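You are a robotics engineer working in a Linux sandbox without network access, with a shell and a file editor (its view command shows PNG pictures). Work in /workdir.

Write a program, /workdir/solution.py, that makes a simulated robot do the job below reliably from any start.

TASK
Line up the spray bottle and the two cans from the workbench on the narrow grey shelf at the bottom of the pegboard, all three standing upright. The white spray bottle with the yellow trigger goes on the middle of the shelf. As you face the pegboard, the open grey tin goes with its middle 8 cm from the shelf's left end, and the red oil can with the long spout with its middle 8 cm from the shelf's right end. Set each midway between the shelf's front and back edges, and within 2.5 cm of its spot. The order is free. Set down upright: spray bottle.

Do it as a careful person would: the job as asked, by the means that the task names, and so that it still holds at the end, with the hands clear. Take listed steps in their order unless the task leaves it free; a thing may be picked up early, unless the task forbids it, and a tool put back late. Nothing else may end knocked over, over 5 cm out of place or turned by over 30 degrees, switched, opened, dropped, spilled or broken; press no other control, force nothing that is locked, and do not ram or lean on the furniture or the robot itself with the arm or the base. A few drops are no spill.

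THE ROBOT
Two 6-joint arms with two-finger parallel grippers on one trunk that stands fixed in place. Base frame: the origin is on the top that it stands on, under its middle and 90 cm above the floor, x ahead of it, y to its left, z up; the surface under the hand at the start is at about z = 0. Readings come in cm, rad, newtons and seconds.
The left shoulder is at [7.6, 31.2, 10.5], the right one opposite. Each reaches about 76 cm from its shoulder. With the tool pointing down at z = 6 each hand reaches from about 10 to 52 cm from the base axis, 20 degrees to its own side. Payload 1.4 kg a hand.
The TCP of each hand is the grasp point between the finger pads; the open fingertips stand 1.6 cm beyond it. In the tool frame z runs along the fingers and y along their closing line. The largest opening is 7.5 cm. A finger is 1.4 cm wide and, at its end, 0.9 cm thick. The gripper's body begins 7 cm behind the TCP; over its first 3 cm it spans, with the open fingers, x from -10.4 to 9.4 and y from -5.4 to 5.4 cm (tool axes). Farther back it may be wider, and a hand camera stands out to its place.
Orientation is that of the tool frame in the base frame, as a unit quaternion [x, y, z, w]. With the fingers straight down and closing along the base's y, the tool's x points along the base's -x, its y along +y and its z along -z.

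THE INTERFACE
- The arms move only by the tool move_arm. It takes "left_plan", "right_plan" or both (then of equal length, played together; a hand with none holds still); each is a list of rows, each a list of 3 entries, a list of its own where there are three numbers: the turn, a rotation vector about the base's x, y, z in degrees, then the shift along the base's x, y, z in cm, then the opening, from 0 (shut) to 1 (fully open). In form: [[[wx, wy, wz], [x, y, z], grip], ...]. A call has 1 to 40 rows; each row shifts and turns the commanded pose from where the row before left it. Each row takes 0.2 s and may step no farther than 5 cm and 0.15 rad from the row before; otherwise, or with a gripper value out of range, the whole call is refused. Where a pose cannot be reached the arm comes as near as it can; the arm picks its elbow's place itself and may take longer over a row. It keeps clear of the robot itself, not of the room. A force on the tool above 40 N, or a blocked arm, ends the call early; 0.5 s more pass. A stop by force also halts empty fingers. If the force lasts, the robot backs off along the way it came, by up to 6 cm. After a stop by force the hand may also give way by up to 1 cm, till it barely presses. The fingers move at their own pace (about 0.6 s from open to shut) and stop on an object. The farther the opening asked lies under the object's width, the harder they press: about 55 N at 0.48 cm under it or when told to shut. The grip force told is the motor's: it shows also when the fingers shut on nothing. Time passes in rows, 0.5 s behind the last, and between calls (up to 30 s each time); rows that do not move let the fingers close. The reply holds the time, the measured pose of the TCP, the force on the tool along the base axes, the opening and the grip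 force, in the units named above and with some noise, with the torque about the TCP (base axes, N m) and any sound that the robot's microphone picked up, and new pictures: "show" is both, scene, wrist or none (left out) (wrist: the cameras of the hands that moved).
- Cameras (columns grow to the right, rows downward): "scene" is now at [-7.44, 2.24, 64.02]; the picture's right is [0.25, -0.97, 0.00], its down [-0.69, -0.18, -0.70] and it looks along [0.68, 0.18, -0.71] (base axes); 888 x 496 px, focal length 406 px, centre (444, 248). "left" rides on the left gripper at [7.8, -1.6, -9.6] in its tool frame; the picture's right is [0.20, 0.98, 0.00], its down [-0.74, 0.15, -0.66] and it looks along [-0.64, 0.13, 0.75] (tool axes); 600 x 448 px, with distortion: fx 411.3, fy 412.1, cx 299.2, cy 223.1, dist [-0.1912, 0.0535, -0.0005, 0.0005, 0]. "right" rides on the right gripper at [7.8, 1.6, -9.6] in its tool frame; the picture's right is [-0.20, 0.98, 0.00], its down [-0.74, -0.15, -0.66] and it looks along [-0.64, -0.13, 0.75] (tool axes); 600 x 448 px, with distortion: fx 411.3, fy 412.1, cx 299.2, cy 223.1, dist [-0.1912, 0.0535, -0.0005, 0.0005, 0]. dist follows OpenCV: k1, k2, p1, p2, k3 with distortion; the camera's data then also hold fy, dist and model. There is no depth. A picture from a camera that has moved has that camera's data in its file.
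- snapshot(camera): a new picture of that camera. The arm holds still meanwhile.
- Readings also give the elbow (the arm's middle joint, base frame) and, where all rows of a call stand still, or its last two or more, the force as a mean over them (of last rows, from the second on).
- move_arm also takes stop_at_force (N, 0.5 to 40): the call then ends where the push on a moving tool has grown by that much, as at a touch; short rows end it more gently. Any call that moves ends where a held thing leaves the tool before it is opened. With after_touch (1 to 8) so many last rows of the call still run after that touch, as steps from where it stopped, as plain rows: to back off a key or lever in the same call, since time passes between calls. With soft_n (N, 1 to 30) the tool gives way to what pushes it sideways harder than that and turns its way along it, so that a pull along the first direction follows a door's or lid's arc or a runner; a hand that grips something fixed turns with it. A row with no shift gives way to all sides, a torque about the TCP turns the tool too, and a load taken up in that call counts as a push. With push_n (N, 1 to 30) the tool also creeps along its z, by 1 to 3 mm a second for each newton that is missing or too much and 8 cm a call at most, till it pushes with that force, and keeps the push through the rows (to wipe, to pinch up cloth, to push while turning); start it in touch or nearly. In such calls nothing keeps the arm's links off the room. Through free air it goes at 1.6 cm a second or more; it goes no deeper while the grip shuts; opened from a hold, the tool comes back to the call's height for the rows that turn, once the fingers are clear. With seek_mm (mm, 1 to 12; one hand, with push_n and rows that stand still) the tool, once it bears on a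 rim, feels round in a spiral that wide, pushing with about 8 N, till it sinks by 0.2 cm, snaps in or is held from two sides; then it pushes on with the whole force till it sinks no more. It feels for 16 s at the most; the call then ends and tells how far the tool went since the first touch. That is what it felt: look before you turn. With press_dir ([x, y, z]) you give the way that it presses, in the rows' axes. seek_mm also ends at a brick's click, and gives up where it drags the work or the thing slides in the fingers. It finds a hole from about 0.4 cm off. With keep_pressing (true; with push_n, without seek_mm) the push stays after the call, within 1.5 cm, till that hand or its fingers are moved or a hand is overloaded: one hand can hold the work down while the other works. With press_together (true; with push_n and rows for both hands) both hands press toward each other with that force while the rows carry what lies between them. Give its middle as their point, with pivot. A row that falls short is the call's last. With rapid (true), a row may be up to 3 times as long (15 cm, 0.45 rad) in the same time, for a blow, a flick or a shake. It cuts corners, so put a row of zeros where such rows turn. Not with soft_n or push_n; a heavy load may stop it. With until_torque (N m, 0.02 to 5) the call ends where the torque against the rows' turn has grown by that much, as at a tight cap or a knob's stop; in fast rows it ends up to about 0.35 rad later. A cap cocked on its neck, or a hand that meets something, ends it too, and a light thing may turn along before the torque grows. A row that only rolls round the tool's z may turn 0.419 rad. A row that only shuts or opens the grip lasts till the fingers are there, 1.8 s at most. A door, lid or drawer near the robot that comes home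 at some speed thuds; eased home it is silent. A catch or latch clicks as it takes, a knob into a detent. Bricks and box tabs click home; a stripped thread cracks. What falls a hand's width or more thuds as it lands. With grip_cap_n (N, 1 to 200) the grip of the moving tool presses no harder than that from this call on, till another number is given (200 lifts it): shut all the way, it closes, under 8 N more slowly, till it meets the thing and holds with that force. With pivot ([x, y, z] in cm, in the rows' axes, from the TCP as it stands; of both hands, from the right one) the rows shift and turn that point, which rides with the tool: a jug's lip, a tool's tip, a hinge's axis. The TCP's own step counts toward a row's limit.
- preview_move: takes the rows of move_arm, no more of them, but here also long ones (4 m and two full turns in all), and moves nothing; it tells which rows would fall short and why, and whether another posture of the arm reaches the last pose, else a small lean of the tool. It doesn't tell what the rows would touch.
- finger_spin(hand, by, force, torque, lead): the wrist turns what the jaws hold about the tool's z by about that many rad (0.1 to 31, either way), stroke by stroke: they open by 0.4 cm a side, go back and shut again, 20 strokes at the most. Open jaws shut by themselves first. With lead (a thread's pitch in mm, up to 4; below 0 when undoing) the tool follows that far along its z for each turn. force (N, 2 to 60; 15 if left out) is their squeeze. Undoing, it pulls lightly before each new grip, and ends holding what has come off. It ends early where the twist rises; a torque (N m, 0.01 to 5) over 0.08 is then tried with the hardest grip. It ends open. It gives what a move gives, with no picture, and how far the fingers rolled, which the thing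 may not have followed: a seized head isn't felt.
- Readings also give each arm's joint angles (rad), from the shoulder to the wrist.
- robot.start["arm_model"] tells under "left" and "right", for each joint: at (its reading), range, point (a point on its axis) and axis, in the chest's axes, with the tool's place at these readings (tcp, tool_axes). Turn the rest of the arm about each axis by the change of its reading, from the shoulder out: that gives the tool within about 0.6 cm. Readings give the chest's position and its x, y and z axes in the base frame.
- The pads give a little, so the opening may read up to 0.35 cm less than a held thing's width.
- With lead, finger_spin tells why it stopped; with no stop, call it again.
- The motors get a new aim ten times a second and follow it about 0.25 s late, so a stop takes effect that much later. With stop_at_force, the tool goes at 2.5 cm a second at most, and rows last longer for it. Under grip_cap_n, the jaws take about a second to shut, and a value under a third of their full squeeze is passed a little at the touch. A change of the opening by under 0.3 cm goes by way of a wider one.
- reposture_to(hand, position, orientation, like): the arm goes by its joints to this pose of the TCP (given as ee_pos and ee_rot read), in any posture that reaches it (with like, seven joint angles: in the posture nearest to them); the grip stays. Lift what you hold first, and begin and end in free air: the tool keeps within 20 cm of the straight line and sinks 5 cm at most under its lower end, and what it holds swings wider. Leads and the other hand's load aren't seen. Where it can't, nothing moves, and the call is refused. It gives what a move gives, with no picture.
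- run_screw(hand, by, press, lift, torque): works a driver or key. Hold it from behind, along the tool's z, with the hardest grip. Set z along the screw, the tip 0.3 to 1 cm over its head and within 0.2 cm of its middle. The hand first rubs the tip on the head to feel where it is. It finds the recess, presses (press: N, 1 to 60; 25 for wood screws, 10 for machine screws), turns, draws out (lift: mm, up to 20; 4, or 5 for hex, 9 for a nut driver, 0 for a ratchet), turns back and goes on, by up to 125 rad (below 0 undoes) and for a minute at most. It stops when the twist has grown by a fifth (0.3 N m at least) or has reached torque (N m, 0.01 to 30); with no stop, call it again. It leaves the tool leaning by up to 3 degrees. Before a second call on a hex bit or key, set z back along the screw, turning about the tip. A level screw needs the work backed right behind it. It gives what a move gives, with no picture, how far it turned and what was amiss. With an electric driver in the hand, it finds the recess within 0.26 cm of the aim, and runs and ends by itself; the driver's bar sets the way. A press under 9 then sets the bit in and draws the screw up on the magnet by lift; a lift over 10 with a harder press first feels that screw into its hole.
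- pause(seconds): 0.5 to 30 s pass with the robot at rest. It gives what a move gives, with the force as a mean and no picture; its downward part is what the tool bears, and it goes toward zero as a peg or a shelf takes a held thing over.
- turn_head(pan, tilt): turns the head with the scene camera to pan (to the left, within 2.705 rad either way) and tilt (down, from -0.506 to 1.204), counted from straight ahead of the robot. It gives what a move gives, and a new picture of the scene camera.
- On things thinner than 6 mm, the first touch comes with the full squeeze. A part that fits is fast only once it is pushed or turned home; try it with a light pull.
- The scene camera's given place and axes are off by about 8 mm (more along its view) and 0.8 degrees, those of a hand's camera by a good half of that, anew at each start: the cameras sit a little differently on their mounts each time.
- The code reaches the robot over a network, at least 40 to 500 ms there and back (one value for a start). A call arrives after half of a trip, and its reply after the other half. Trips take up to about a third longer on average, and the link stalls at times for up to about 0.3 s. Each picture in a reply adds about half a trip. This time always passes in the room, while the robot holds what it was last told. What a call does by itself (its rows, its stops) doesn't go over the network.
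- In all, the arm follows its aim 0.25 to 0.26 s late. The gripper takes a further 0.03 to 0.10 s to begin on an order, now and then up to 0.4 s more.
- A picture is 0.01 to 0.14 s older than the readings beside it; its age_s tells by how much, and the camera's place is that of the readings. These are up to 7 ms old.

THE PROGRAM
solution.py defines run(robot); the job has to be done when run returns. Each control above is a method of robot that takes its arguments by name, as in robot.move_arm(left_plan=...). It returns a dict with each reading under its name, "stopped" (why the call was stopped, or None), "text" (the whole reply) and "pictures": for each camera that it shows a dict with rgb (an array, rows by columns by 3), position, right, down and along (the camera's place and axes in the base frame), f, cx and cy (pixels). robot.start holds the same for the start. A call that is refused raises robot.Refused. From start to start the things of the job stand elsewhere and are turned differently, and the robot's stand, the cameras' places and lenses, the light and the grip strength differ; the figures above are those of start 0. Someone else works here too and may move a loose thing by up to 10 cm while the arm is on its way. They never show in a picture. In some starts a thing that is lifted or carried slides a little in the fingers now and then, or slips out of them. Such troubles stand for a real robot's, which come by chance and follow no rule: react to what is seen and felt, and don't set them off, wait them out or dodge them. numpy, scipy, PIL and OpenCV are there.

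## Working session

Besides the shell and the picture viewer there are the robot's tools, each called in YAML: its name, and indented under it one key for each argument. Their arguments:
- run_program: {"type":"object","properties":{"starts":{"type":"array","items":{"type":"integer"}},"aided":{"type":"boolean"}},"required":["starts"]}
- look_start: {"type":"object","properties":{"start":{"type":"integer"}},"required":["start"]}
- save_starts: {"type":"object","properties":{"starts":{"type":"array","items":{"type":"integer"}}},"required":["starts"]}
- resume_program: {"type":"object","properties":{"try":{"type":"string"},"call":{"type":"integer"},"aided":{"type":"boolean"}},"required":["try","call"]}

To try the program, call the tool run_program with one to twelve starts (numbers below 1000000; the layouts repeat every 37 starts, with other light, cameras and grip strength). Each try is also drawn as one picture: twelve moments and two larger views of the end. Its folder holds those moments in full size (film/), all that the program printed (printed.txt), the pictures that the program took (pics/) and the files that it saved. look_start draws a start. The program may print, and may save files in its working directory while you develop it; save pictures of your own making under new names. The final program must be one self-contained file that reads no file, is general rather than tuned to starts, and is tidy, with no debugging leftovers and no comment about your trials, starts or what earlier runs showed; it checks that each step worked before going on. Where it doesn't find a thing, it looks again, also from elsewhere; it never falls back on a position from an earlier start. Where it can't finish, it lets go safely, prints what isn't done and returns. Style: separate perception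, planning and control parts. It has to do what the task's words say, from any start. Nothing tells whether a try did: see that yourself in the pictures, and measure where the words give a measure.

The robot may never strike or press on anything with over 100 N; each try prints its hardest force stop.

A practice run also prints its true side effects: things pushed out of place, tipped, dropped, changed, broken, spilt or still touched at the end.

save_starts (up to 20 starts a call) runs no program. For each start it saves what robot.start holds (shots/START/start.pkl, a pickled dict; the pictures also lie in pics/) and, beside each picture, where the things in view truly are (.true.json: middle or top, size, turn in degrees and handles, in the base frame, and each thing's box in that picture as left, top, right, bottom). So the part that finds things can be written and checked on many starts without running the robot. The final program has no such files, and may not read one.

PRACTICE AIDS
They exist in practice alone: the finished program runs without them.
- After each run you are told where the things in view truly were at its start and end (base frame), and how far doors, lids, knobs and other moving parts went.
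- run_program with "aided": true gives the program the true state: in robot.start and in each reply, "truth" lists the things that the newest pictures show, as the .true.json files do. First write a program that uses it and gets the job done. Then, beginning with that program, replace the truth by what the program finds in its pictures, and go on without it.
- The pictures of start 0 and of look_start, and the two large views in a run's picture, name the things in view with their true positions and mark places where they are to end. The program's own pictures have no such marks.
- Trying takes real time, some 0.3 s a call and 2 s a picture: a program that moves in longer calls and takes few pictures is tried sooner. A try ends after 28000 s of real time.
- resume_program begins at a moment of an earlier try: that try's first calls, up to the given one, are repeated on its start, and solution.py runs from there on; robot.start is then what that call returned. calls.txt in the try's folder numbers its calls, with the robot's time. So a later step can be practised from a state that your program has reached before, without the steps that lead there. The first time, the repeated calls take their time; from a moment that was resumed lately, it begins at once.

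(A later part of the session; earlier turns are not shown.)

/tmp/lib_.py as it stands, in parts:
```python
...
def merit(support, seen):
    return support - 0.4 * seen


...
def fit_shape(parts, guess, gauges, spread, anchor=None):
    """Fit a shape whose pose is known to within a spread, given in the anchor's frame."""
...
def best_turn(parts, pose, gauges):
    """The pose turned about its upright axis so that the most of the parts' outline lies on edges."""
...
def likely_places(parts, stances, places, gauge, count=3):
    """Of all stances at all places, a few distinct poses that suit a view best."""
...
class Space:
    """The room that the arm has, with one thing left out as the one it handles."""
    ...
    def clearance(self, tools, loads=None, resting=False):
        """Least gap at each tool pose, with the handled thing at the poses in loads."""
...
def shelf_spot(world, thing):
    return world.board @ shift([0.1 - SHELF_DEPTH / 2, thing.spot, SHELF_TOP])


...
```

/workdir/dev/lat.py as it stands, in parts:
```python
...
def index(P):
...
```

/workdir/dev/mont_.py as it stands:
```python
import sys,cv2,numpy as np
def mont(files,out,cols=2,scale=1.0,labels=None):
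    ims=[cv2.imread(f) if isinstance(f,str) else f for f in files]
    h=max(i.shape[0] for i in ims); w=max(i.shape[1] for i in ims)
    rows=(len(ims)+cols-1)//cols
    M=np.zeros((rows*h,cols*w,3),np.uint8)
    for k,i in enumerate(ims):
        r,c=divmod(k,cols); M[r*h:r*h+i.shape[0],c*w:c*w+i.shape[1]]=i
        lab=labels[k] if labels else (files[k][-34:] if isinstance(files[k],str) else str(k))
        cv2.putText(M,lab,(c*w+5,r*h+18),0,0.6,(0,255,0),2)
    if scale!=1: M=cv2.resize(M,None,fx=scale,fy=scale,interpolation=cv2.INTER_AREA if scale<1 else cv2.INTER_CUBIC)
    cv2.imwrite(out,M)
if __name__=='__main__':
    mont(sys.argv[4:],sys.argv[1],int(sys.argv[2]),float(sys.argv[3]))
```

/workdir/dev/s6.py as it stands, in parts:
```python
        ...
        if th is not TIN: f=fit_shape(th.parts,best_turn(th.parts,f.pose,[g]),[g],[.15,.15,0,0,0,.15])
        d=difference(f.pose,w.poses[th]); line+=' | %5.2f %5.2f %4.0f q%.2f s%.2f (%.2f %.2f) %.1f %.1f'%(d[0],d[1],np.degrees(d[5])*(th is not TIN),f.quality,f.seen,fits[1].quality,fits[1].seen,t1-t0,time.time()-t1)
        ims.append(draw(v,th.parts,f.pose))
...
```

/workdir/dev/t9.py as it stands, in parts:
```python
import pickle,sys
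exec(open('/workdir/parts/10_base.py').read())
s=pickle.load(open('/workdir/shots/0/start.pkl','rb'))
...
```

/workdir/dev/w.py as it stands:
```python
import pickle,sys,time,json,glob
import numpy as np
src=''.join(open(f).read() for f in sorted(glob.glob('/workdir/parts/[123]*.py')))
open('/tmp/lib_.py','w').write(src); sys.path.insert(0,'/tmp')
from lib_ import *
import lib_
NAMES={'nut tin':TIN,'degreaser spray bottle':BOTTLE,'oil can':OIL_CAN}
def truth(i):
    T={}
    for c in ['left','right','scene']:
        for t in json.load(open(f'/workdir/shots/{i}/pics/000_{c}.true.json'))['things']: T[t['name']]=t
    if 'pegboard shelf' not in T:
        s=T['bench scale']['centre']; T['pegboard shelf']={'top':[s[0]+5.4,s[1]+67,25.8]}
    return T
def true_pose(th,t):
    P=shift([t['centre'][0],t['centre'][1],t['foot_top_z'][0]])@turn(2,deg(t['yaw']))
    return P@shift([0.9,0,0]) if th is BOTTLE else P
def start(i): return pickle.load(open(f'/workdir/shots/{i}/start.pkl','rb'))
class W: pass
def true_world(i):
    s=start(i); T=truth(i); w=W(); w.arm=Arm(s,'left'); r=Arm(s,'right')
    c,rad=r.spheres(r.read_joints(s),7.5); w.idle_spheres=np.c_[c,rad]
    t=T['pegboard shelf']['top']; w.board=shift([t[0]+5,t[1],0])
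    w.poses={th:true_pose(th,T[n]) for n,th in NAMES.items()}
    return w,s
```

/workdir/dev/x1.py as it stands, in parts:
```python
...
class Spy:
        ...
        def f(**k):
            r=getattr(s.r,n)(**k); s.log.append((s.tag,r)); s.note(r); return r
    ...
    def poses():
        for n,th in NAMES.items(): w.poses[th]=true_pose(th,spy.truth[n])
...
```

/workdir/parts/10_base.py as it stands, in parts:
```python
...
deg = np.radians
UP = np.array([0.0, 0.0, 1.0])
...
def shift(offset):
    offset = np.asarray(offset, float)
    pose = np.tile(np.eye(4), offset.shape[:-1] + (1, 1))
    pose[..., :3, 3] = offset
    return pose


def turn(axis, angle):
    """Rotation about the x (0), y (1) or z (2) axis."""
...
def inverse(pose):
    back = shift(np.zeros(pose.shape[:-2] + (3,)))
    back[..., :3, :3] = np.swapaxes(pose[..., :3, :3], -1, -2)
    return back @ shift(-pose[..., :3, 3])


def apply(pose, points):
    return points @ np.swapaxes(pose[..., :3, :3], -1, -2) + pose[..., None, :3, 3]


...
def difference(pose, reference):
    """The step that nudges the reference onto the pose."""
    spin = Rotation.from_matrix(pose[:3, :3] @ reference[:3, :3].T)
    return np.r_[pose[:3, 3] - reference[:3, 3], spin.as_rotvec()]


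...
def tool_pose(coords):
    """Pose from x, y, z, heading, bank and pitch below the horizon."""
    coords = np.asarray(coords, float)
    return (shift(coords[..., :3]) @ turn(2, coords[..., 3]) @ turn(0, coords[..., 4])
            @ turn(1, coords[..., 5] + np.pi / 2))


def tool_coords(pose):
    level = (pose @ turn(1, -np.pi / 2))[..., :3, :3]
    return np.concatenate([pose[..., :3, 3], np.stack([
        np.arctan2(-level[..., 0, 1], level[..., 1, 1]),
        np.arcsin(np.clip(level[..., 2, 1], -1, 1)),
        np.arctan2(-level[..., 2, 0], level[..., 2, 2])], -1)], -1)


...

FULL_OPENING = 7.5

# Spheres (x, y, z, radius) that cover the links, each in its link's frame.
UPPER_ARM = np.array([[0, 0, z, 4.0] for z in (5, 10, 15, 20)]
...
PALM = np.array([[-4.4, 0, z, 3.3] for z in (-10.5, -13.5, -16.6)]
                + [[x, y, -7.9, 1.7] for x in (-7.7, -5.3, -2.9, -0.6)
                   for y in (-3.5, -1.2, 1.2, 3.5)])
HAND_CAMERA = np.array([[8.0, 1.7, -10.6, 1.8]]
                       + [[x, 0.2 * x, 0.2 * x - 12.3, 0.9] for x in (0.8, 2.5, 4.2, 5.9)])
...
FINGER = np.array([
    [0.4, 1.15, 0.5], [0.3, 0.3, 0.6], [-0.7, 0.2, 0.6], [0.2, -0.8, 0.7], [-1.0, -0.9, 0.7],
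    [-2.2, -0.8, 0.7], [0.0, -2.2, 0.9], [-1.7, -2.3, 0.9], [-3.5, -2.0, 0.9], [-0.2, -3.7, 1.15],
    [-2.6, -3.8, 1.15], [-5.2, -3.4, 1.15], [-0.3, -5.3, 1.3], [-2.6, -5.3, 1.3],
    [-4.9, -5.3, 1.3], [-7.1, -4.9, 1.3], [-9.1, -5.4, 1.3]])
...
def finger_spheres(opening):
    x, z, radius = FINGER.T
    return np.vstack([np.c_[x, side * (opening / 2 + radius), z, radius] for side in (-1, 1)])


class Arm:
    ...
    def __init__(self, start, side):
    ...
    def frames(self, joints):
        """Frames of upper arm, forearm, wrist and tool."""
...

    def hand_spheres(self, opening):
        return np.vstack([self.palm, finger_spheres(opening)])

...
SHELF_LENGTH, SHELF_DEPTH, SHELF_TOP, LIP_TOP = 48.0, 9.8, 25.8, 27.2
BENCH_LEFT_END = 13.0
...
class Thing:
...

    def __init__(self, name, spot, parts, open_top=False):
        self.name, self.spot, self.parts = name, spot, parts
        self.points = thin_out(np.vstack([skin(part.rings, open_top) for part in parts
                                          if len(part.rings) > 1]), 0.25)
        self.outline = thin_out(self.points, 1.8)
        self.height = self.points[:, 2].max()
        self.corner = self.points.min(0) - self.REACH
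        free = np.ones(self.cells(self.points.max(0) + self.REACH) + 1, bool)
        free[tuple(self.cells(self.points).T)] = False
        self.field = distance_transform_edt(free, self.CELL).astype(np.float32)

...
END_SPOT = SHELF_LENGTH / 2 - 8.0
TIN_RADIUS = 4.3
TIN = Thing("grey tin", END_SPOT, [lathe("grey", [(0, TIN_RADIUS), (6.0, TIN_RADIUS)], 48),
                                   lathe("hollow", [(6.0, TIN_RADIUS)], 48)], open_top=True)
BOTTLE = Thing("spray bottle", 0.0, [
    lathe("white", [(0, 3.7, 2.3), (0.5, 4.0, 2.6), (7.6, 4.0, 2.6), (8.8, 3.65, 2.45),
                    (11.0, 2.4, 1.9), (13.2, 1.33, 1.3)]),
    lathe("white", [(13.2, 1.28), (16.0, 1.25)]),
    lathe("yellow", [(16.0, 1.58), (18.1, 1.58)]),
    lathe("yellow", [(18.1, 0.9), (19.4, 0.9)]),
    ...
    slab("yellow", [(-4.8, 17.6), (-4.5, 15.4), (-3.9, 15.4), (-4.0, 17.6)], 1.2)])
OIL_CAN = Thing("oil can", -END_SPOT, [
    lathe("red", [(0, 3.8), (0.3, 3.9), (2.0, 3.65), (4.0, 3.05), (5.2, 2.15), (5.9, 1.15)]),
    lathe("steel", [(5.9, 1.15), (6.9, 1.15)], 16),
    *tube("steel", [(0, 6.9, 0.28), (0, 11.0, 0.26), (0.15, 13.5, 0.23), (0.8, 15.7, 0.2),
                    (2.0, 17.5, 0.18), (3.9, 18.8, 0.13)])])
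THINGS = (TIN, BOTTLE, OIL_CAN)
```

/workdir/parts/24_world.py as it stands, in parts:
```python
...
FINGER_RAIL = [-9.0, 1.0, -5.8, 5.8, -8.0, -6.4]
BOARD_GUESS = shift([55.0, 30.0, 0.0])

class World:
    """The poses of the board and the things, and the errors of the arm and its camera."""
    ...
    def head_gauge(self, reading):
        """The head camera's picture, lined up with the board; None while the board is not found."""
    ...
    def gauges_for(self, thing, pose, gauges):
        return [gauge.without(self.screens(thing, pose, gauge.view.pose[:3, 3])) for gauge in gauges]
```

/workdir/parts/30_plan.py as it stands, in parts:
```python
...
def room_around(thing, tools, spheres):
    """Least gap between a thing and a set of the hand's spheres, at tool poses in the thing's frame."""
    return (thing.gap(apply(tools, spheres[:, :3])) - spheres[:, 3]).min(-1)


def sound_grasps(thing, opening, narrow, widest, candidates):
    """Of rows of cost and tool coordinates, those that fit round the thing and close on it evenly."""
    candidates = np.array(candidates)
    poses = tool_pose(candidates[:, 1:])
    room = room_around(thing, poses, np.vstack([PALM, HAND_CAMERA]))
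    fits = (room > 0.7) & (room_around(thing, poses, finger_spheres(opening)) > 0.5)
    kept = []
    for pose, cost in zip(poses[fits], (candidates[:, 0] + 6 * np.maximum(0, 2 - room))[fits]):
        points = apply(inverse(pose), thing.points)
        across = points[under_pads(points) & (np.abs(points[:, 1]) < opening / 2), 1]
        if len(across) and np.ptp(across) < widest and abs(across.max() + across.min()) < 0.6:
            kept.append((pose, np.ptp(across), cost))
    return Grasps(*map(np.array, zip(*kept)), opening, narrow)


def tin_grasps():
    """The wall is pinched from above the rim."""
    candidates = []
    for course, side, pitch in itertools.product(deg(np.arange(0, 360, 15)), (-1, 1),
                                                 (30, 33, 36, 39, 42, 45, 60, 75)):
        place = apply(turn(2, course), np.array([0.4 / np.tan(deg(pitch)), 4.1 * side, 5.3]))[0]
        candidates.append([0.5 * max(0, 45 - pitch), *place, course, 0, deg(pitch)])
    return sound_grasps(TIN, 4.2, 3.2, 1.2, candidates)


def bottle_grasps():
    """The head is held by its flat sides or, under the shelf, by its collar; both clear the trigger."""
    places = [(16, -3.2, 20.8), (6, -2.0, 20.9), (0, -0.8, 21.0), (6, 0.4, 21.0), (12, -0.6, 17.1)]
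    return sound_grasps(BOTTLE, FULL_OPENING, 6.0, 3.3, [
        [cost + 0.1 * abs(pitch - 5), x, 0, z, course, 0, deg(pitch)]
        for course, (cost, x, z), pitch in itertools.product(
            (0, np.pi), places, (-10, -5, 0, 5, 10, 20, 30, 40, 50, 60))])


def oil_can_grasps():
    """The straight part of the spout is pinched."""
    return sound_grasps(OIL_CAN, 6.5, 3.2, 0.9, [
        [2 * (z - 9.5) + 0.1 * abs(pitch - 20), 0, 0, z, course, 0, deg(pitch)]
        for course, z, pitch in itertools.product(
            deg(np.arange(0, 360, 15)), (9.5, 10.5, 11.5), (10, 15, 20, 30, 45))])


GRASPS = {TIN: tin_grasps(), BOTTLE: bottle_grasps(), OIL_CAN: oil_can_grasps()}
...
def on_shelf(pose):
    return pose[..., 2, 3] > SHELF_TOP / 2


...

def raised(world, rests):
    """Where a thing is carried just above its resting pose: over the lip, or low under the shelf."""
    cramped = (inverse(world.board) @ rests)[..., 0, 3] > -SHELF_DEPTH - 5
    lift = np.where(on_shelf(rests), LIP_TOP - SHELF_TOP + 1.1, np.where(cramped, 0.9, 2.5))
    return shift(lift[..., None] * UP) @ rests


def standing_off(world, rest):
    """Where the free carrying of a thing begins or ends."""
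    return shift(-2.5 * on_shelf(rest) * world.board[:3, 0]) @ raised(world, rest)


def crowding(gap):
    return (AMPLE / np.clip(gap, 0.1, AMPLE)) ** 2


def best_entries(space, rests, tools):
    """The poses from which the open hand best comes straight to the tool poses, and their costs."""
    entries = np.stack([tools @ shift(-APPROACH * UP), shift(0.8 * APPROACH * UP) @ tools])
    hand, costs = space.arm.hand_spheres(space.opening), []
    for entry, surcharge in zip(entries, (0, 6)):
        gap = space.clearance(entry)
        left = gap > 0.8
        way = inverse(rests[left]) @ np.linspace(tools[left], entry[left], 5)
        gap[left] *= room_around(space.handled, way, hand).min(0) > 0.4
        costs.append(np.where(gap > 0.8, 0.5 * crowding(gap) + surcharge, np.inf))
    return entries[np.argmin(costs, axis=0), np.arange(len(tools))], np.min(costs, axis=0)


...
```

View /workdir/v/a.png

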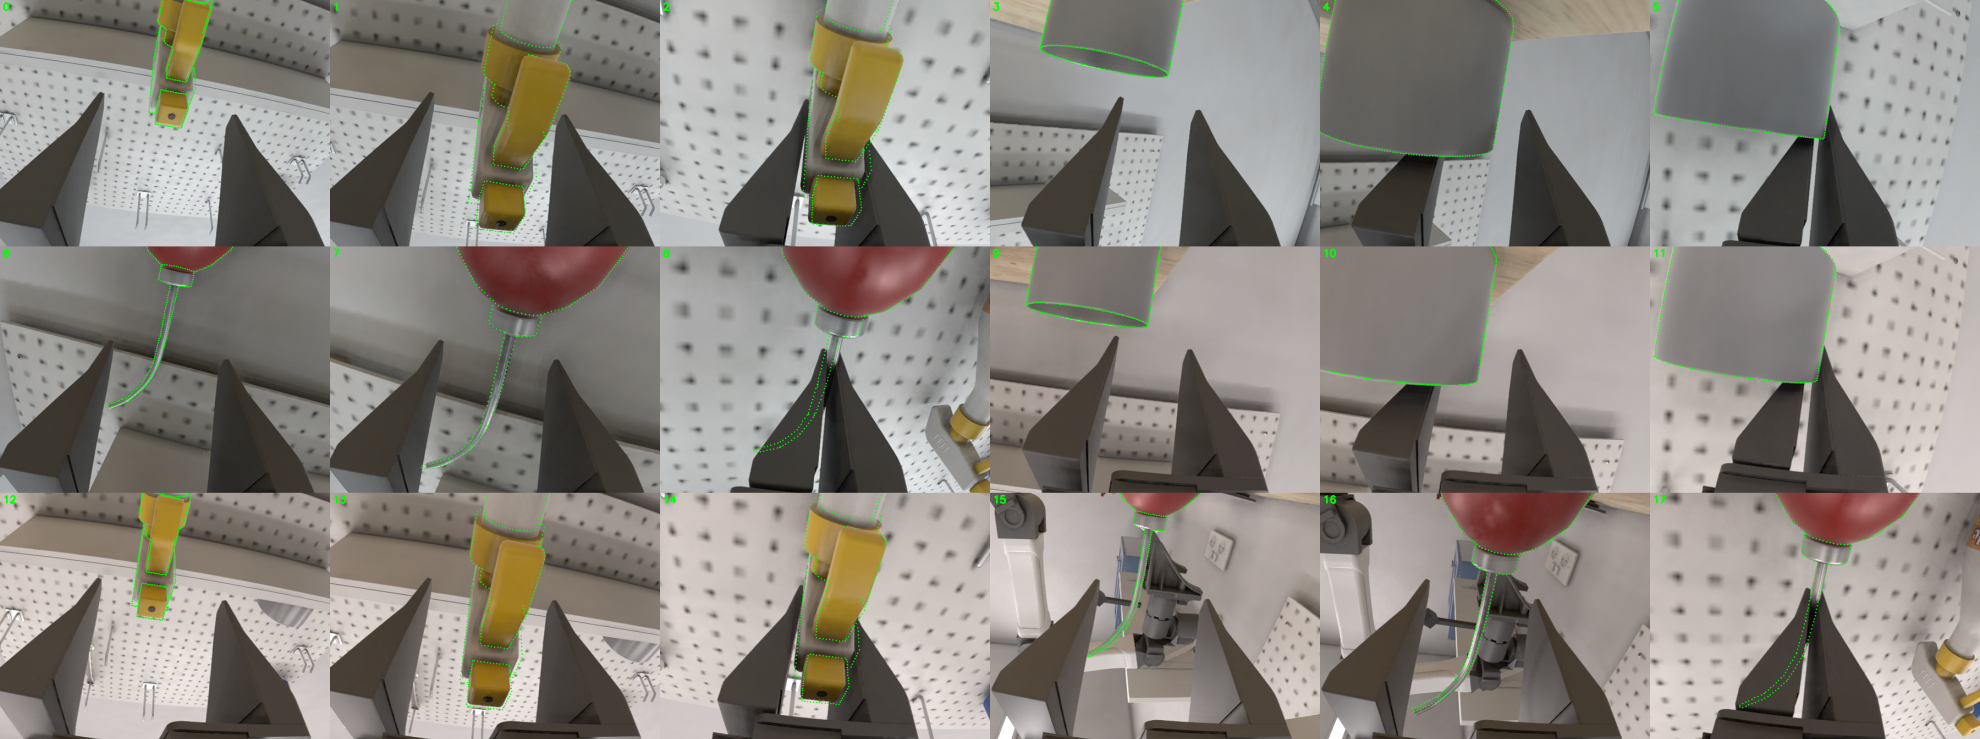

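```bash
cd /workdir && for s in 1 2 4 8 9; do awk '/^==/{t=$2} / (up|off|over|touch|down) t /{ if(t=="spray") print}' runs/006_start$s/printed.txt | cut -c1-175; done; cd dev; cat > p3.py <<'EOF'
from w import *
np.set_printoptions(suppress=True,precision=1,linewidth=200)
for i in (3,34):
    w,s=true_world(i); print(i,{t.name:p[:2,3] for t,p in w.poses.items()},w.board[:2,3],s['left_ee_pos'])
    P=w.poses[TIN]; w.poses[BOTTLE]=shelf_spot(w,BOTTLE); w.poses[OIL_CAN]=shelf_spot(w,OIL_CAN); sp=Space(w,3.6,TIN)
    for pitch in (21,24,27,30,33):
      for z in (5.3,5.8):
        H=np.arange(-60,90,4.); best=[]
        for side in (-1,1):
            T=np.array([shift(P[:3,3])@turn(2,deg(h))@tool_pose([0.5,4*side,z,0,0,deg(pitch)]) for h in H])
            g=np.minimum(sp.clearance(T),sp.clearance(shift(0.6*UP)@T)); best.append((side,H[g.argmax()],g.max().round(2)))
        print(pitch,z,best)
EOF
python3 p3.py
```

```text
43 up t 90.6 [32.07 17.01 23.44  0.06  0.55  0.16] miss [-0.07  0.09  0.06 -0.55 -0.16 -0.06] lead [ 0.25 -0.07  1.29] F [1.2, 1.1, -3.1] w 2.37 56.0
48 off t 103.9 [44.79 31.91 49.12 -0.32 -0.02 -0.07] miss [0.02 0.07 0.18 0.02 0.07 0.32] lead [-0.07  0.01  3.  ] F [2.8, 0.0, 0.7] w 2.37 56.2
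50 over t 108.0 [47.18 32.13 49.16 -0.22  0.03 -0.17] miss [-0.01 -0.02  0.14 -0.03  0.17  0.22] lead [-0.07  0.01  3.  ] F [-2.7, -1.6, -7.6] w 2.37 56.3
52 touch t 111.6 [47.2  31.97 46.78 -0.2   0.01 -0.35] miss [-0.02  0.09  0.05 -0.01  0.35  0.2 ] lead [-0.07  0.01  3.  ] F [1.9, -0.4, -0.6] w 2.37 56.2
53 down t 113.1 [47.05 32.08 46.58 -0.27 -0.11 -0.11] miss [ 0.13 -0.03  0.25  0.11  0.11  0.27] lead [ 0.01  0.09 -0.01] F [1.2, -0.6, 3.5] w 2.37 55.8
45 up t 82.0 [30.34 19.85 23.38  0.25  0.45  0.42] miss [-0.04 -0.05  0.12 -0.45 -0.42 -0.25] lead [ 0.08 -0.17  1.46] F [0.5, -1.9, -4.5] w 2.37 56.6
49 off t 93.3 [49.96 26.78 49.36 -0.2  -0.12  0.43] miss [-0.12 -0.05  0.15  0.11 -0.43  0.2 ] lead [-0.03 -0.    2.78] F [3.9, -1.1, 0.4] w 2.37 56.7
52 over t 97.7 [52.47 27.08 49.67  0.04 -0.39 -0.22] miss [-0.07 -0.07 -0.21  0.39  0.22 -0.04] lead [-0.06  0.03  2.96] F [-3.1, -0.1, -10.2] w 2.37 56.7
54 touch t 101.0 [52.23 26.98 47.32 -0.1  -0.32 -0.29] miss [-0.07 -0.   -0.28  0.33  0.29  0.1 ] lead [-0.06  0.03  2.96] F [3.2, -0.7, 0.2] w 2.37 57.3
55 down t 102.5 [52.15 27.09 47.07 -0.01 -0.41 -0.13] miss [ 0.01 -0.11 -0.03  0.41  0.13  0.01] lead [-0.12  0.1   0.  ] F [-2.2, -0.4, -4.8] w 2.37 57.8
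18 up t 35.4 [40.4  18.2  23.67  0.23  0.1  -0.58] miss [-0.1  -0.   -0.17 -0.1   0.58 -0.23] lead [ 0.2  -0.07  2.32] F [1.5, -2.8, -5.3] w 2.41 56.2
21 off t 46.2 [49.89 26.83 49.65  0.02 -1.4  -0.3 ] miss [-0.15  0.11 -0.14  1.4   0.3  -0.03] lead [-0.03  0.05  2.23] F [3.3, -1.4, 0.3] w 2.4 56.0
25 over t 53.0 [52.97 27.46 50.74 -0.32  0.    0.37] miss [-0.04 -0.    0.1  -0.   -0.37  0.32] lead [-0.22  0.05  2.67] F [4.6, -0.2, 1.0] w 2.4 56.1
27 touch t 57.0 [53.03 27.07 48.54 -0.18 -0.09 -0.32] miss [ 0.   -0.03 -0.15  0.09  0.32  0.18] lead [-0.22  0.05  2.67] F [3.7, -0.6, 1.6] w 2.4 56.0
28 down t 58.5 [53.06 26.95 48.28  0.07 -0.14 -0.17] miss [-0.03  0.1   0.11  0.14  0.17 -0.07] lead [0.11 0.02 0.13] F [1.7, -0.5, 5.3] w 2.4 55.9
41 up t 81.8 [36.35 15.46 23.4   0.01  0.73  0.  ] miss [-0.05  0.04  0.1  -0.73 -0.   -0.01] lead [ 0.16 -0.21  1.86] F [0.7, -0.1, -5.8] w 2.4 51.8
45 off t 93.6 [44.95 21.7  49.51 -0.27 -0.16  0.25] miss [-0.14  0.15  0.02  0.16 -0.25  0.27] lead [-0.13 -0.03  2.79] F [0.5, 0.1, -5.2] w 2.39 52.2
47 over t 97.4 [47.52 22.05 50.08  0.2  -0.6  -0.04] miss [ 0.04  0.01 -0.14  0.6   0.04 -0.2 ] lead [-0.13 -0.03  2.79] F [1.2, -0.7, -0.8] w 2.39 52.0
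49 touch t 101.2 [47.45 21.94 47.56 -0.07 -0.74 -0.03] miss [-0.06  0.18 -0.07  0.74  0.03  0.07] lead [-0.13 -0.03  2.79] F [2.9, -0.8, -0.1] w 2.39 51.7
50 down t 102.8 [47.46 21.98 47.29  0.09 -0.57 -0.03] miss [-0.07  0.14  0.2   0.57  0.03 -0.09] lead [0.08 0.01 0.21] F [-2.8, 0.5, -4.9] w 2.39 51.6
17 up t 32.0 [36.31 17.18 23.4  -0.22  0.12  0.22] miss [-0.01  0.02  0.1  -0.12 -0.22  0.22] lead [ 0.26 -0.2   1.92] F [1.0, -1.5, -4.0] w 2.38 50.9
20 off t 42.4 [44.85 21.91 49.11  0.16 -0.34  0.85] miss [-0.15  0.04  0.27  0.34 -0.85 -0.16] lead [ 0.09 -0.04  2.44] F [1.5, -0.2, -2.2] w 2.38 51.1
24 over t 48.6 [47.65 22.23 49.74 -0.2  -0.05  0.18] miss [-0.06 -0.02  0.12  0.05 -0.18  0.2 ] lead [-0.06 -0.05  2.75] F [1.5, -0.6, -3.7] w 2.38 50.9
26 touch t 52.0 [47.42 22.19 47.34 -0.45 -0.1   0.  ] miss [-0.07 -0.06 -0.05  0.1  -0.    0.45] lead [-0.06 -0.05  2.75] F [1.9, -1.4, 0.0] w 2.38 51.1
27 down t 53.4 [47.39 22.12 47.1  -0.42 -0.1   0.49] miss [-0.04  0.02  0.18  0.1  -0.49  0.42] lead [ 0.07 -0.11  0.07] F [-1.3, -0.4, -3.9] w 2.38 51.5
3 {'grey tin': array([48.3, 23.4]), 'spray bottle': array([23.5, 15.9]), 'oil can': array([36.3, -8.9])} [52.7 22. ] [23.89, 46.14, 13.08]
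21 5.3 [(-1, np.float64(36.0), np.float64(-0.25)), (1, np.float64(64.0), np.float64(-0.25))]
21 5.8 [(-1, np.float64(12.0), np.float64(0.5)), (1, np.float64(60.0), np.float64(0.5))]
24 5.3 [(-1, np.float64(4.0), np.float64(0.76)), (1, np.float64(60.0), np.float64(0.76))]
24 5.8 [(-1, np.float64(-4.0), np.float64(1.51)), (1, np.float64(60.0), np.float64(1.51))]
27 5.3 [(-1, np.float64(-16.0), np.float64(1.01)), (1, np.float64(56.0), np.float64(1.57))]
27 5.8 [(-1, np.float64(-16.0), np.float64(0.92)), (1, np.float64(60.0), np.float64(1.35))]
30 5.3 [(-1, np.float64(-16.0), np.float64(0.01)), (1, np.float64(60.0), np.float64(1.11))]
30 5.8 [(-1, np.float64(-16.0), np.float64(-0.03)), (1, np.float64(60.0), np.float64(1.11))]
33 5.3 [(-1, np.float64(-16.0), np.float64(-0.98)), (1, np.float64(60.0), np.float64(0.84))]
33 5.8 [(-1, np.float64(-16.0), np.float64(-0.98)), (1, np.float64(60.0), np.float64(0.7))]
34 {'grey tin': array([53.2, 46.5]), 'spray bottle': array([26. , 35.8]), 'oil can': array([30.2, 16.6])} [57.7 37. ] [29.95, 24.27, 13.34]
21 5.3 [(-1, np.float64(24.0), np.float64(-0.25)), (1, np.float64(-20.0), np.float64(-0.25))]
21 5.8 [(-1, np.float64(16.0), np.float64(0.5)), (1, np.float64(-16.0), np.float64(0.5))]
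24 5.3 [(-1, np.float64(8.0), np.float64(0.76)), (1, np.float64(-8.0), np.float64(0.76))]
24 5.8 [(-1, np.float64(-4.0), np.float64(1.51)), (1, np.float64(4.0), np.float64(1.51))]
27 5.3 [(-1, np.float64(-52.0), np.float64(1.78)), (1, np.float64(16.0), np.float64(1.31))]
27 5.8 [(-1, np.float64(-52.0), np.float64(2.11)), (1, np.float64(16.0), np.float64(1.23))]
30 5.3 [(-1, np.float64(-52.0), np.float64(1.93)), (1, np.float64(20.0), np.float64(0.35))]
30 5.8 [(-1, np.float64(-52.0), np.float64(1.43)), (1, np.float64(20.0), np.float64(0.31))]
33 5.3 [(-1, np.float64(-52.0), np.float64(1.28)), (1, np.float64(20.0), np.float64(-0.61))]
33 5.8 [(-1, np.float64(-52.0), np.float64(0.78)), (1, np.float64(20.0), np.float64(-0.61))]
```

```bash
cd /workdir && python3 - <<'EOF'
p='parts/10_base.py'; s=open(p).read()
s=s.replace('''    def __init__(self, name, spot, parts, open_top=False):
        self.name, self.spot, self.parts = name, spot, parts
''','''    def __init__(self, name, spot, weight, parts, open_top=False):
        self.name, self.spot, self.weight, self.parts = name, spot, weight, parts
''')
s=s.replace('Thing("grey tin", END_SPOT, [','Thing("grey tin", END_SPOT, 1.0, [').replace('Thing("spray bottle", 0.0, [','Thing("spray bottle", 0.0, 5.3, [').replace('Thing("oil can", -END_SPOT, [','Thing("oil can", -END_SPOT, 0.9, [')
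s=s.replace('''    def hand_spheres(self, opening):''','''    def sag(self, joints, weight):
        """How far the soft shoulder and elbow give under a weight in the hand."""
        upper, fore, _, tool = self.frames(joints)
        give = np.zeros(joints.shape)
        for k, link in ((1, upper), (2, fore)):
            give[..., k] = weight * np.cross(tool[..., :3, 3] - link[..., :3, 3], link[..., :3, 1])[..., 2]
        return give / JOINT_STIFFNESS

    def hand_spheres(self, opening):''')
s=s.replace("FULL_OPENING = 7.5\n","FULL_OPENING = 7.5\nJOINT_STIFFNESS = 7000.0    # N cm per rad\n")
open(p,'w').write(s)

p='parts/24_world.py'; s=open(p).read()
s+='''
    def fit_standing(self, thing, guess, gauges, doubt):
        """Fit a thing that stands upright near a guess."""
        spread = [doubt, doubt, 0, 0, 0, 0.3 * doubt * (thing is not TIN)]
        return fit_shape(thing.parts, guess, self.gauges_for(thing, guess, gauges), spread)

    def search(self, thing, gauges):
        """The best fit of a thing that may stand anywhere on the bench or on the shelf."""
        x, y = np.mgrid[-46:-1, -50:BENCH_LEFT_END + 2].reshape(2, -1)
        along = np.arange(2 - SHELF_LENGTH / 2, SHELF_LENGTH / 2 - 1)
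        regions = (np.c_[x, y, 0 * x], np.c_[0 * along - SHELF_DEPTH / 2, along, 0 * along + SHELF_TOP])
        stances = self.board * np.eye(4)[:, 3] * 0 + turn(2, deg(np.arange(0, 360, 45 if thing is BOTTLE else 360)))
        fits = [self.fit_standing(thing, guess, gauges, 0.7)
                for gauge in gauges for places, count in zip(regions, (3, 1))
                for guess in likely_places(thing.parts, stances, apply(self.board, places), gauge, count)]
        best = max(fits, key=lambda fit: merit(fit.quality * fit.seen, fit.seen))
        if thing is TIN:
            return best
        telling = thing.parts[2:]
        turned = best_turn(telling, best.pose, self.gauges_for(thing, best.pose, gauges))
        return self.fit_standing(thing, turned, gauges, 0.3)

    def update(self, gauges, things):
        """Confirm, correct or look for each of the things.  Gives those that were seen."""
        seen = []
        for thing in things:
            fit = self.fit_standing(thing, self.poses[thing], gauges, 0.4) if thing in self.poses else None
            if fit is not None and fit.seen < ENOUGH_SEEN:
                continue
            if fit is None or fit.quality < GOOD_FIT:
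                found = self.search(thing, gauges)
                if found.seen < ENOUGH_SEEN or found.quality < GOOD_FIT:
                    if fit is not None and fit.quality < POOR_FIT:
                        del self.poses[thing]
                    continue
                fit = found
            self.poses[thing] = fit.pose
            seen.append(thing)
        return seen
'''
s=s.replace("self.board * np.eye(4)[:, 3] * 0 + ","")
s=s.replace("BOARD_GUESS =","GOOD_FIT, POOR_FIT, ENOUGH_SEEN = 0.62, 0.45, 0.35\nBOARD_GUESS =")
open(p,'w').write(s)
EOF
cat > dev/h4.py <<'EOF'
from rp import *
import sys
def rep(w,g,TP,tag):
    line=tag
    for th in (OIL_CAN,BOTTLE,TIN):
        t0=time.time(); f=w.search(th,[g]); d=difference(f.pose,TP[th])
        line+=' | %5.2f %5.2f %4.0f q%.2f s%.2f'%(d[0],d[1],np.degrees(d[5])*(th is not TIN),f.quality,f.seen)
        if f.quality>GOOD_FIT and f.seen>ENOUGH_SEEN: w.poses[th]=f.pose
        # best false candidate
    print(line,'%.1f'%(time.time()-t0))
for i in range(37):
    tw,s=true_world(i); w=World(s); w.board=tw.board; g=w.head_gauge(s); rep(w,g,tw.poses,'%2d'%i)
EOF
cd dev; OMP_NUM_THREADS=1 python3 h4.py
```

```text
 0 |  0.02  0.01    1 q0.86 s1.00 |  0.13  0.03   -0 q0.76 s1.00 |  0.20 -0.02   -0 q0.86 s0.64 0.4
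 1 |  0.00  0.04   -5 q0.88 s1.00 |  0.11  0.03    0 q0.80 s1.00 |  0.24  0.01   -0 q0.89 s0.75 0.4
 2 |  0.01  0.01   -7 q0.84 s1.00 |  0.17  0.14   -0 q0.73 s0.75 |  0.27  0.03    0 q0.87 s0.23 0.4
 3 |  0.03  0.04   -0 q0.81 s1.00 |  0.11  0.06    0 q0.80 s1.00 |  0.27  0.04   -0 q0.75 s0.91 0.4
 4 |  0.02  0.01   -0 q0.82 s1.00 |  0.16  0.06    0 q0.78 s1.00 |  0.23  0.03   -0 q0.86 s0.86 0.4
 5 |  0.01  0.07   -0 q0.87 s1.00 |  0.34  0.01   -1 q0.77 s0.92 |  0.24  0.10   -0 q0.87 s0.86 0.4
 6 |  0.01  0.02    0 q0.84 s1.00 |  0.10  0.08    1 q0.77 s1.00 |  0.18  0.10    0 q0.85 s1.00 0.4
 7 | -0.03 -0.05   26 q0.78 s1.00 |  0.26  0.05   -1 q0.76 s0.79 |  0.07  0.16   -0 q0.74 s0.30 0.4
 8 |  0.01  0.02    1 q0.80 s1.00 |  0.18  0.08    1 q0.79 s1.00 |  0.16  0.09   -0 q0.86 s1.00 0.4
 9 | -0.01  0.01    2 q0.80 s1.00 |  0.11  0.04    0 q0.78 s1.00 |  0.13  0.00   -0 q0.76 s1.00 0.4
10 |  0.02  0.03    1 q0.80 s1.00 |  0.25  0.02   -0 q0.78 s1.00 |  0.16  0.10   -0 q0.88 s1.00 0.4
11 |  0.04  0.02  -15 q0.85 s1.00 |  0.15  0.04    0 q0.78 s1.00 | -0.01 -0.38    0 q0.81 s0.32 0.4
12 |  0.03  0.00   -2 q0.81 s1.00 |  0.11  0.10    1 q0.78 s1.00 |  0.25  0.09   -0 q0.91 s1.00 0.4
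13 |  0.04 -0.02   -0 q0.81 s1.00 |  0.10  0.13    1 q0.75 s1.00 | -14.77  6.90   -0 q0.58 s0.61 0.4
14 |  0.02  0.02   -2 q0.79 s1.00 |  0.02  0.14    0 q0.71 s0.79 | -20.48 -18.18   -0 q0.54 s0.77 0.4
15 |  0.05  0.03   -5 q0.83 s0.91 |  0.30  0.32    2 q0.77 s0.80 |  0.11 -0.20    0 q0.88 s0.20 0.4
16 |  0.00  0.01    3 q0.81 s1.00 |  0.03  0.04    1 q0.76 s1.00 |  0.17  0.19   -0 q0.81 s0.61 0.4
17 |  0.03  0.02   -0 q0.80 s1.00 |  0.17  0.04    0 q0.78 s1.00 |  0.17  0.09   -0 q0.80 s1.00 0.4
18 |  0.03  0.03    1 q0.83 s1.00 |  0.19  0.08    0 q0.78 s1.00 |  0.27  0.09    0 q0.93 s0.32 0.4
19 |  0.01  0.02   -1 q0.86 s1.00 |  0.15  0.09    0 q0.79 s0.89 | -35.29  7.46   -0 q0.52 s0.47 0.4
20 | -0.00  0.02    5 q0.84 s1.00 |  0.23  0.02   -0 q0.81 s1.00 |  0.13  0.20    0 q0.78 s0.67 0.4
21 |  0.05 -0.01    9 q0.80 s1.00 |  0.02  0.12    1 q0.74 s1.00 |  0.18  0.07   -0 q0.82 s1.00 0.4
22 |  0.02  0.02   -2 q0.80 s1.00 |  0.33  0.03   -1 q0.81 s0.95 |  0.19  0.07   -0 q0.89 s1.00 0.4
23 |  0.07  0.02    2 q0.79 s1.00 |  0.11  0.07    1 q0.72 s0.96 |  0.28  0.00   -0 q0.87 s0.59 0.4
24 |  0.04  0.04   -0 q0.83 s1.00 |  0.14  0.07    1 q0.77 s1.00 |  0.28  0.06    0 q0.84 s0.39 0.4
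25 |  0.01  0.02    0 q0.85 s1.00 |  0.18  0.05    0 q0.77 s1.00 |  0.25  0.06   -0 q0.80 s0.70 0.4
26 |  0.03 -0.01    1 q0.81 s1.00 |  0.15  0.15    1 q0.70 s1.00 |  0.19  0.13   -0 q0.87 s0.77 0.4
27 |  0.04  0.04  -13 q0.85 s1.00 |  0.09  0.05    0 q0.75 s1.00 |  0.23  0.13    0 q0.86 s0.86 0.4
28 |  0.02  0.02   -0 q0.81 s1.00 |  0.13  0.05   -0 q0.77 s1.00 |  0.14 -0.01   -0 q0.77 s0.99 0.4
29 | -0.00  0.02   -2 q0.81 s1.00 |  0.31  0.04   -0 q0.78 s0.95 |  0.21  0.00   -0 q0.88 s0.45 0.4
30 |  0.02  0.03   -1 q0.85 s1.00 |  0.11  0.08    1 q0.75 s1.00 |  0.17  0.07    0 q0.84 s1.00 0.4
31 |  0.02  0.01   -7 q0.82 s1.00 |  0.18  0.09    0 q0.75 s1.00 |  0.04  0.18    0 q0.78 s0.36 0.4
32 |  0.01  0.02   -0 q0.82 s1.00 |  0.32 -0.00   -1 q0.77 s0.96 |  0.24  0.03   -0 q0.79 s0.91 0.4
33 |  0.05  0.04   -8 q0.82 s1.00 |  0.33  0.03   -1 q0.78 s0.93 |  0.11 -0.02    0 q0.76 s1.00 0.4
34 |  0.03  0.00    1 q0.81 s1.00 | -14.02  1.50 -134 q0.86 s0.22 | -8.74 -12.11    0 q0.88 s0.29 0.4
35 |  0.02  0.03   -7 q0.86 s1.00 |  0.28  0.05   -0 q0.77 s0.98 |  0.21  0.12    0 q0.85 s0.79 0.4
36 |  0.05 -0.01    9 q0.82 s1.00 |  0.14  0.05    0 q0.79 s1.00 |  0.19  0.12    0 q0.88 s0.89 0.4
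```

```bash
cd /workdir && python3 - <<'EOF'
p='parts/30_plan.py'; s=open(p).read()
a=s.index("def tin_grasps"); b=s.index("def oil_can_grasps")
s=s[:a]+'''def tin_grasps():
    """The wall is pinched from above the rim, the deeper the better."""
    candidates = []
    for course, side, depth, pitch in itertools.product(
            deg(np.arange(0, 360, 15)), (-1, 1), (0.7, 1.2, 1.7), deg([27, 30, 33, 36, 39, 42, 45, 60])):
        # The pads cross the rim this far ahead of the TCP and behind it; the wall is held midway.
        ahead = 1.55 * np.cos(pitch) + 0.5 * np.sin(pitch)
        behind = (depth + 0.8 / np.cos(pitch)) / np.tan(pitch)
        place = apply(turn(2, course), np.array([(behind - ahead) / 2, 4.0 * side, TIN.height - depth]))[0]
        candidates.append([20 * max(0, deg(45) - pitch) + 7 * (1.7 - depth), *place, course, 0, pitch])
    return sound_grasps(TIN, 4.2, 3.2, 1.3, candidates)


def bottle_grasps():
    """The neck is held under the collar, clear of the trigger, so that the collar bars a slide."""
    return sound_grasps(BOTTLE, FULL_OPENING, 6.0, 3.0, [
        [0.2 * abs(pitch + 10) + 0.1 * abs(course), -0.7 * np.cos(deg(course)), -0.7 * np.sin(deg(course)),
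         13.8 - 0.01 * pitch, deg(course), 0, deg(pitch)]
        for course, pitch in itertools.product((-10, 0, 10), (-20, -15, -10, -5, 0, 5, 10))])


'''+s[b:]
a=s.index("def raised"); b=s.index("def crowding")
s=s[:a]+'''def raised(world, rests):
    """Where a thing is carried just above its resting pose: over the lip, or low under the shelf."""
    cramped = (inverse(world.board) @ rests)[..., 0, 3] > -SHELF_DEPTH - 5
    lift = np.where(on_shelf(rests), LIP_TOP - SHELF_TOP + 2.2, np.where(cramped, 0.9, 2.5))
    return shift(lift[..., None] * UP) @ rests


def standing_off(world, rest):
    """Where the free carrying of a thing begins or ends; at the shelf that is in front of the lip."""
    return shift(-SHELF_DEPTH * on_shelf(rest) * world.board[:3, 0]) @ raised(world, rest)


'''+s[b:]
open(p,'w').write(s)
EOF
cd dev; cat > p4.py <<'EOF'
from w import *
np.set_printoptions(suppress=True,precision=2,linewidth=200)
for th in THINGS: print(th.name,len(GRASPS[th].pose))
G=GRASPS[BOTTLE]
for P,wd,c in zip(G.pose,G.width,G.cost):
    x=tool_coords(P); print(x[:3],np.degrees(x[3:]),wd.round(2),c.round(1),room_around(BOTTLE,P[None],PALM),room_around(BOTTLE,P[None],HAND_CAMERA),room_around(BOTTLE,P[None],finger_spheres(2.6)[FINGER.shape[0]-11:FINGER.shape[0]]))
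G=GRASPS[TIN]; print(sorted({(round(P[2,3],1),round(np.degrees(tool_coords(P)[5])),round(w,1)) for P,w in zip(G.pose,G.width)}))
EOF
python3 p4.py | sed 's/np.float64//g'
```

```text
grey tin 833
spray bottle 15
oil can 202
[-0.69  0.12 14.  ] [-10.   0. -20.] 2.65 3.0 [3.25] [2.76] [0.3]
[-0.69  0.12 13.95] [-10.   0. -15.] 2.68 2.0 [2.86] [3.42] [0.29]
[-0.69  0.12 13.9 ] [-10.   0. -10.] 2.69 1.5 [1.92] [4.11] [0.03]
[-0.69  0.12 13.85] [-10.   0.  -5.] 2.77 5.0 [1.5] [5.] [-0.41]
[-0.69  0.12 13.8 ] [-10.   0.  -0.] 2.77 10.8 [0.7] [5.72] [-0.5]
[-0.7  0.  14. ] [ -0.   0. -20.] 2.53 2.0 [3.31] [2.38] [1.]
[-0.7   0.   13.95] [ -0.   0. -15.] 2.58 1.0 [2.84] [3.15] [0.89]
[-0.7  0.  13.9] [ -0.   0. -10.] 2.59 0.3 [1.94] [3.93] [0.59]
[-0.7   0.   13.85] [-0.  0. -5.] 2.68 3.9 [1.52] [4.71] [0.55]
[-0.7  0.  13.8] [-0.  0. -0.] 2.68 9.6 [0.73] [5.5] [0.29]
[-0.69 -0.12 14.  ] [ 10.   0. -20.] 2.63 3.0 [3.25] [2.2] [1.25]
[-0.69 -0.12 13.95] [ 10.   0. -15.] 2.65 2.0 [2.86] [3.] [1.25]
[-0.69 -0.12 13.9 ] [ 10.   0. -10.] 2.68 1.5 [1.92] [3.8] [1.18]
[-0.69 -0.12 13.85] [10.  0. -5.] 2.74 5.0 [1.5] [4.6] [1.1]
[-0.69 -0.12 13.8 ] [10.  0. -0.] 2.74 10.8 [0.7] [5.4] [0.89]
[((4.3), 36, (0.9)), ((4.3), 36, (1.0)), ((4.3), 39, (0.7)), ((4.3), 39, (0.8)), ((4.3), 42, (0.6)), ((4.3), 42, (0.7)), ((4.3), 45, (0.5)), ((4.3), 45, (0.6)), ((4.3), 60, (0.3)), ((4.8), 30, (0.9)), ((4.8), 30, (1.0)), ((4.8), 33, (0.9)), ((4.8), 36, (0.6)), ((4.8), 36, (0.7)), ((4.8), 39, (0.5)), ((4.8), 39, (0.6)), ((4.8), 42, (0.5)), ((4.8), 42, (0.6)), ((4.8), 45, (0.4)), ((4.8), 45, (0.5)), ((4.8), 60, (0.2)), ((4.8), 60, (0.3)), ((5.3), 30, (0.6)), ((5.3), 30, (0.7)), ((5.3), 33, (0.5)), ((5.3), 33, (0.6)), ((5.3), 36, (0.4)), ((5.3), 36, (0.5)), ((5.3), 39, (0.4)), ((5.3), 39, (0.5)), ((5.3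), 42, (0.3)), ((5.3), 42, (0.4)), ((5.3), 45, (0.3)), ((5.3), 60, (0.2))]
```

```bash
cd /workdir && python3 - <<'EOF'
p='parts/30_plan.py'; s=open(p).read()
s=s.replace("finger_spheres(opening)) > 0.5)","finger_spheres(opening)) > 0.35)").replace("way, hand).min(0) > 0.4","way, hand).min(0) > 0.25")
s=s.replace('''        [0.2 * abs(pitch + 10) + 0.1 * abs(course), -0.7''','''        [0.2 * abs(pitch + 10) + 4 * abs(np.sin(deg(course))) * 5, -0.7''').replace("4 * abs(np.sin(deg(course))) * 5","20 * abs(np.sin(deg(course)))")
s=s.replace("itertools.product((-10, 0, 10), (-20, -15, -10, -5, 0, 5, 10))","itertools.product((-8, 0, 8, 160, 180, 200), (-20, -15, -10, -5, 0, 10))")
open(p,'w').write(s)
EOF
cd dev; OMP_NUM_THREADS=1 python3 p1.py $(seq 0 17) > /tmp/a.txt & OMP_NUM_THREADS=1 python3 p1.py $(seq 18 36) > /tmp/b.txt; wait; cat /tmp/a.txt /tmp/b.txt | awk '/^start/{printf "\n%s %s:",$2,$5;next} {r=($0~/NO ROUTE/)?" NOROUTE":""; split($0,a,"|"); gsub(/ +/," ",a[1]); printf "%s%s;",a[1],r}'
```

```text
0 5.5/5.5/5.5: oil 22 [ 10 -31 10] 30.0 ; gre 30 [ 5 21 30] -0.0 ; STUCK ['spray bottle'];
1 5.3/5.3/5.5: gre 16 [ 5 13 33] 15.0 ; spr 25 [14 8 0] 8.0 ; oil 26 [10 -6 10] 30.0 ;
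2 2.0/2.0/5.5: gre 15 [ 5 9 33] 15.0 ; oil 49 [ 10 -60 10] 15.0 ; STUCK ['spray bottle'];
3 5.5/5.5/5.5: oil 31 [ 10 -17 10] 15.0 ; gre 62 [ 5 58 30] -0.0 ; STUCK ['spray bottle'];
4 2.5/2.5/5.5: spr 15 [14 8 -5] -7.0 ; gre 15 [ 5 7 33] 15.0 ; oil 26 [ 10 -14 10] 15.0 ;
5 2.5/2.5/5.5: spr 12 [14 0 -5] -0.0 ; gre 15 [ 5 10 36] 15.0 ; oil 26 [ 10 -28 10] 15.0 ;
6 5.5/5.5/5.5: gre 15 [ 5 17 36] 15.0 ; oil 28 [ 10 -26 10] 15.0 ; STUCK ['spray bottle'];
7 0.9/0.9/5.5: gre 27 [ 5 38 30] 30.0 ; oil STG 61 [10 54 30] -15.0 ; oil 18 [10 0 15] 30.0 ; STUCK ['spray bottle'];
8 5.5/5.5/5.5: gre 15 [ 5 3 36] 15.0 ; spr 17 [14 0 0] -0.0 ; oil 27 [ 10 -69 10] 15.0 ;
9 5.5/5.5/5.5: gre 19 [ 5 -23 36] 15.0 ; spr 21 [14 8 0] -7.0 ; oil 30 [ 10 -12 10] 15.0 ;
10 5.5/5.5/5.5: gre 15 [ 5 2 36] 15.0 ; spr 17 [14 0 0] -0.0 ; oil 19 [ 10 -57 10] 30.0 ;
11 2.6/2.6/5.5: oil 20 [10 18 15] 30.0 ; spr 21 [14 8 0] 8.0 ; gre 28 [ 5 22 30] 30.0 ;
12 4.9/4.8/4.8: spr 13 [14 0 0] -0.0 ; oil 17 [10 -2 15] 30.0 ; gre 27 [ 5 26 30] 30.0 ;
13 4.8/4.8/4.8: spr 21 [14 8 -5] 8.0 ; gre 32 [ 5 24 30] 30.0 ; oil 36 [12 -5 10] 30.0 ;
14 1.3/1.3/5.5: oil 23 [10 4 20] 30.0 ; gre 29 [ 5 51 30] 30.0 ; STUCK ['spray bottle'];
15 0.7/0.7/5.5: oil 22 [ 10 -26 15] 30.0 ; gre 44 [ 5 -8 30] 30.0 ; STUCK ['spray bottle'];
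16 2.6/2.6/5.5: gre 15 [ 5 4 33] 15.0 ; oil 31 [10 -3 10] 15.0 ; STUCK ['spray bottle'];
17 5.5/5.5/5.5: spr 16 [14 0 0] -0.0 ; gre 17 [ 5 22 36] 15.0 ; oil 27 [ 10 -47 10] 15.0 ;
18 2.2/2.2/5.5: spr 8 [14 0 -5] -0.0 ; gre 15 [ 5 11 33] 15.0 ; oil 26 [ 10 -29 10] 15.0 ;
19 2.0/2.0/5.5: gre 15 [ 5 -7 33] 15.0 ; oil 35 [ 10 -13 10] 15.0 ; STUCK ['spray bottle'];
20 2.5/2.5/5.5: spr 10 [14 0 -5] -0.0 ; gre 21 [ 5 5 30] -0.0 ; oil 27 [ 10 -59 10] 15.0 ;
21 4.8/4.8/4.8: oil 14 [ 10 -17 15] 30.0 ; spr 18 [14 8 -5] 8.0 ; gre 29 [ 5 15 30] 30.0 ;
22 1.3/1.3/5.5: spr 10 [14 0 -5] -0.0 ; gre 21 [ 5 -23 36] 15.0 ; oil 22 [ 10 -19 10] 30.0 ;
23 2.4/2.4/5.5: oil 19 [10 0 15] 30.0 ; spr 10 [14 0 -5] -0.0 ; gre 28 [ 5 8 30] 30.0 ;
24 2.9/2.9/5.5: gre 15 [ 5 9 33] 15.0 ; spr 15 [14 0 0] -0.0 ; oil 25 [ 10 -21 10] 15.0 ;
25 2.9/2.9/5.5: gre 15 [ 5 7 33] 15.0 ; spr 24 [14 8 0] -7.0 ; oil 26 [ 10 -35 10] 15.0 ;
26 5.3/5.3/5.4: spr 17 [14 0 -5] 15.0 ; gre 29 [ 5 24 30] 30.0 ; oil 31 [ 10 -15 20] 30.0 ;
27 1.3/1.3/5.5: gre 15 [ 5 13 36] 15.0 ; oil 20 [10 -2 15] 30.0 ; spr 21 [14 8 0] 8.0 ;
28 5.5/5.5/5.5: gre 22 [ 5 -38 36] 15.0 ; oil 37 [ 10 -30 10] 15.0 ; STUCK ['spray bottle'];
29 2.6/2.6/5.5: spr 10 [14 0 -5] -0.0 ; gre 15 [ 5 16 33] 15.0 ; oil 26 [ 10 -53 10] 15.0 ;
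30 5.5/5.5/5.5: gre 15 [ 5 22 36] 15.0 ; oil 27 [ 10 -15 10] 30.0 ; STUCK ['spray bottle'];
31 1.5/1.5/5.5: oil 25 [ 10 -15 10] 15.0 ; spr 28 [14 8 0] 8.0 ; gre 44 [ 5 -24 30] 30.0 ;
32 2.6/2.6/5.5: spr 10 [14 0 -5] -0.0 ; gre 16 [ 5 -7 33] 15.0 ; oil 27 [ 10 -39 10] 15.0 ;
33 5.5/5.5/5.5: spr 11 [14 0 -5] -0.0 ; gre 21 [ 5 -45 36] 15.0 ; oil 28 [ 10 -47 10] 15.0 ;
34 1.6/1.6/5.5: oil 24 [ 12 -46 15] 30.0 ; gre STG 109 [ 5 -47 30] -15.0 ; gre 41 [ 5 0 30] 30.0 ; STUCK ['spray bottle'];
35 2.5/2.5/5.5: spr 9 [14 0 -5] -0.0 ; gre 19 [ 5 6 33] 15.0 ; oil 26 [ 10 -36 10] 15.0 ;
36 4.8/4.8/5.5: gre 19 [ 5 48 36] 15.0 ; spr 27 [14 0 0] -0.0 ; oil 18 [ 10 -25 10] 30.0 ;
```

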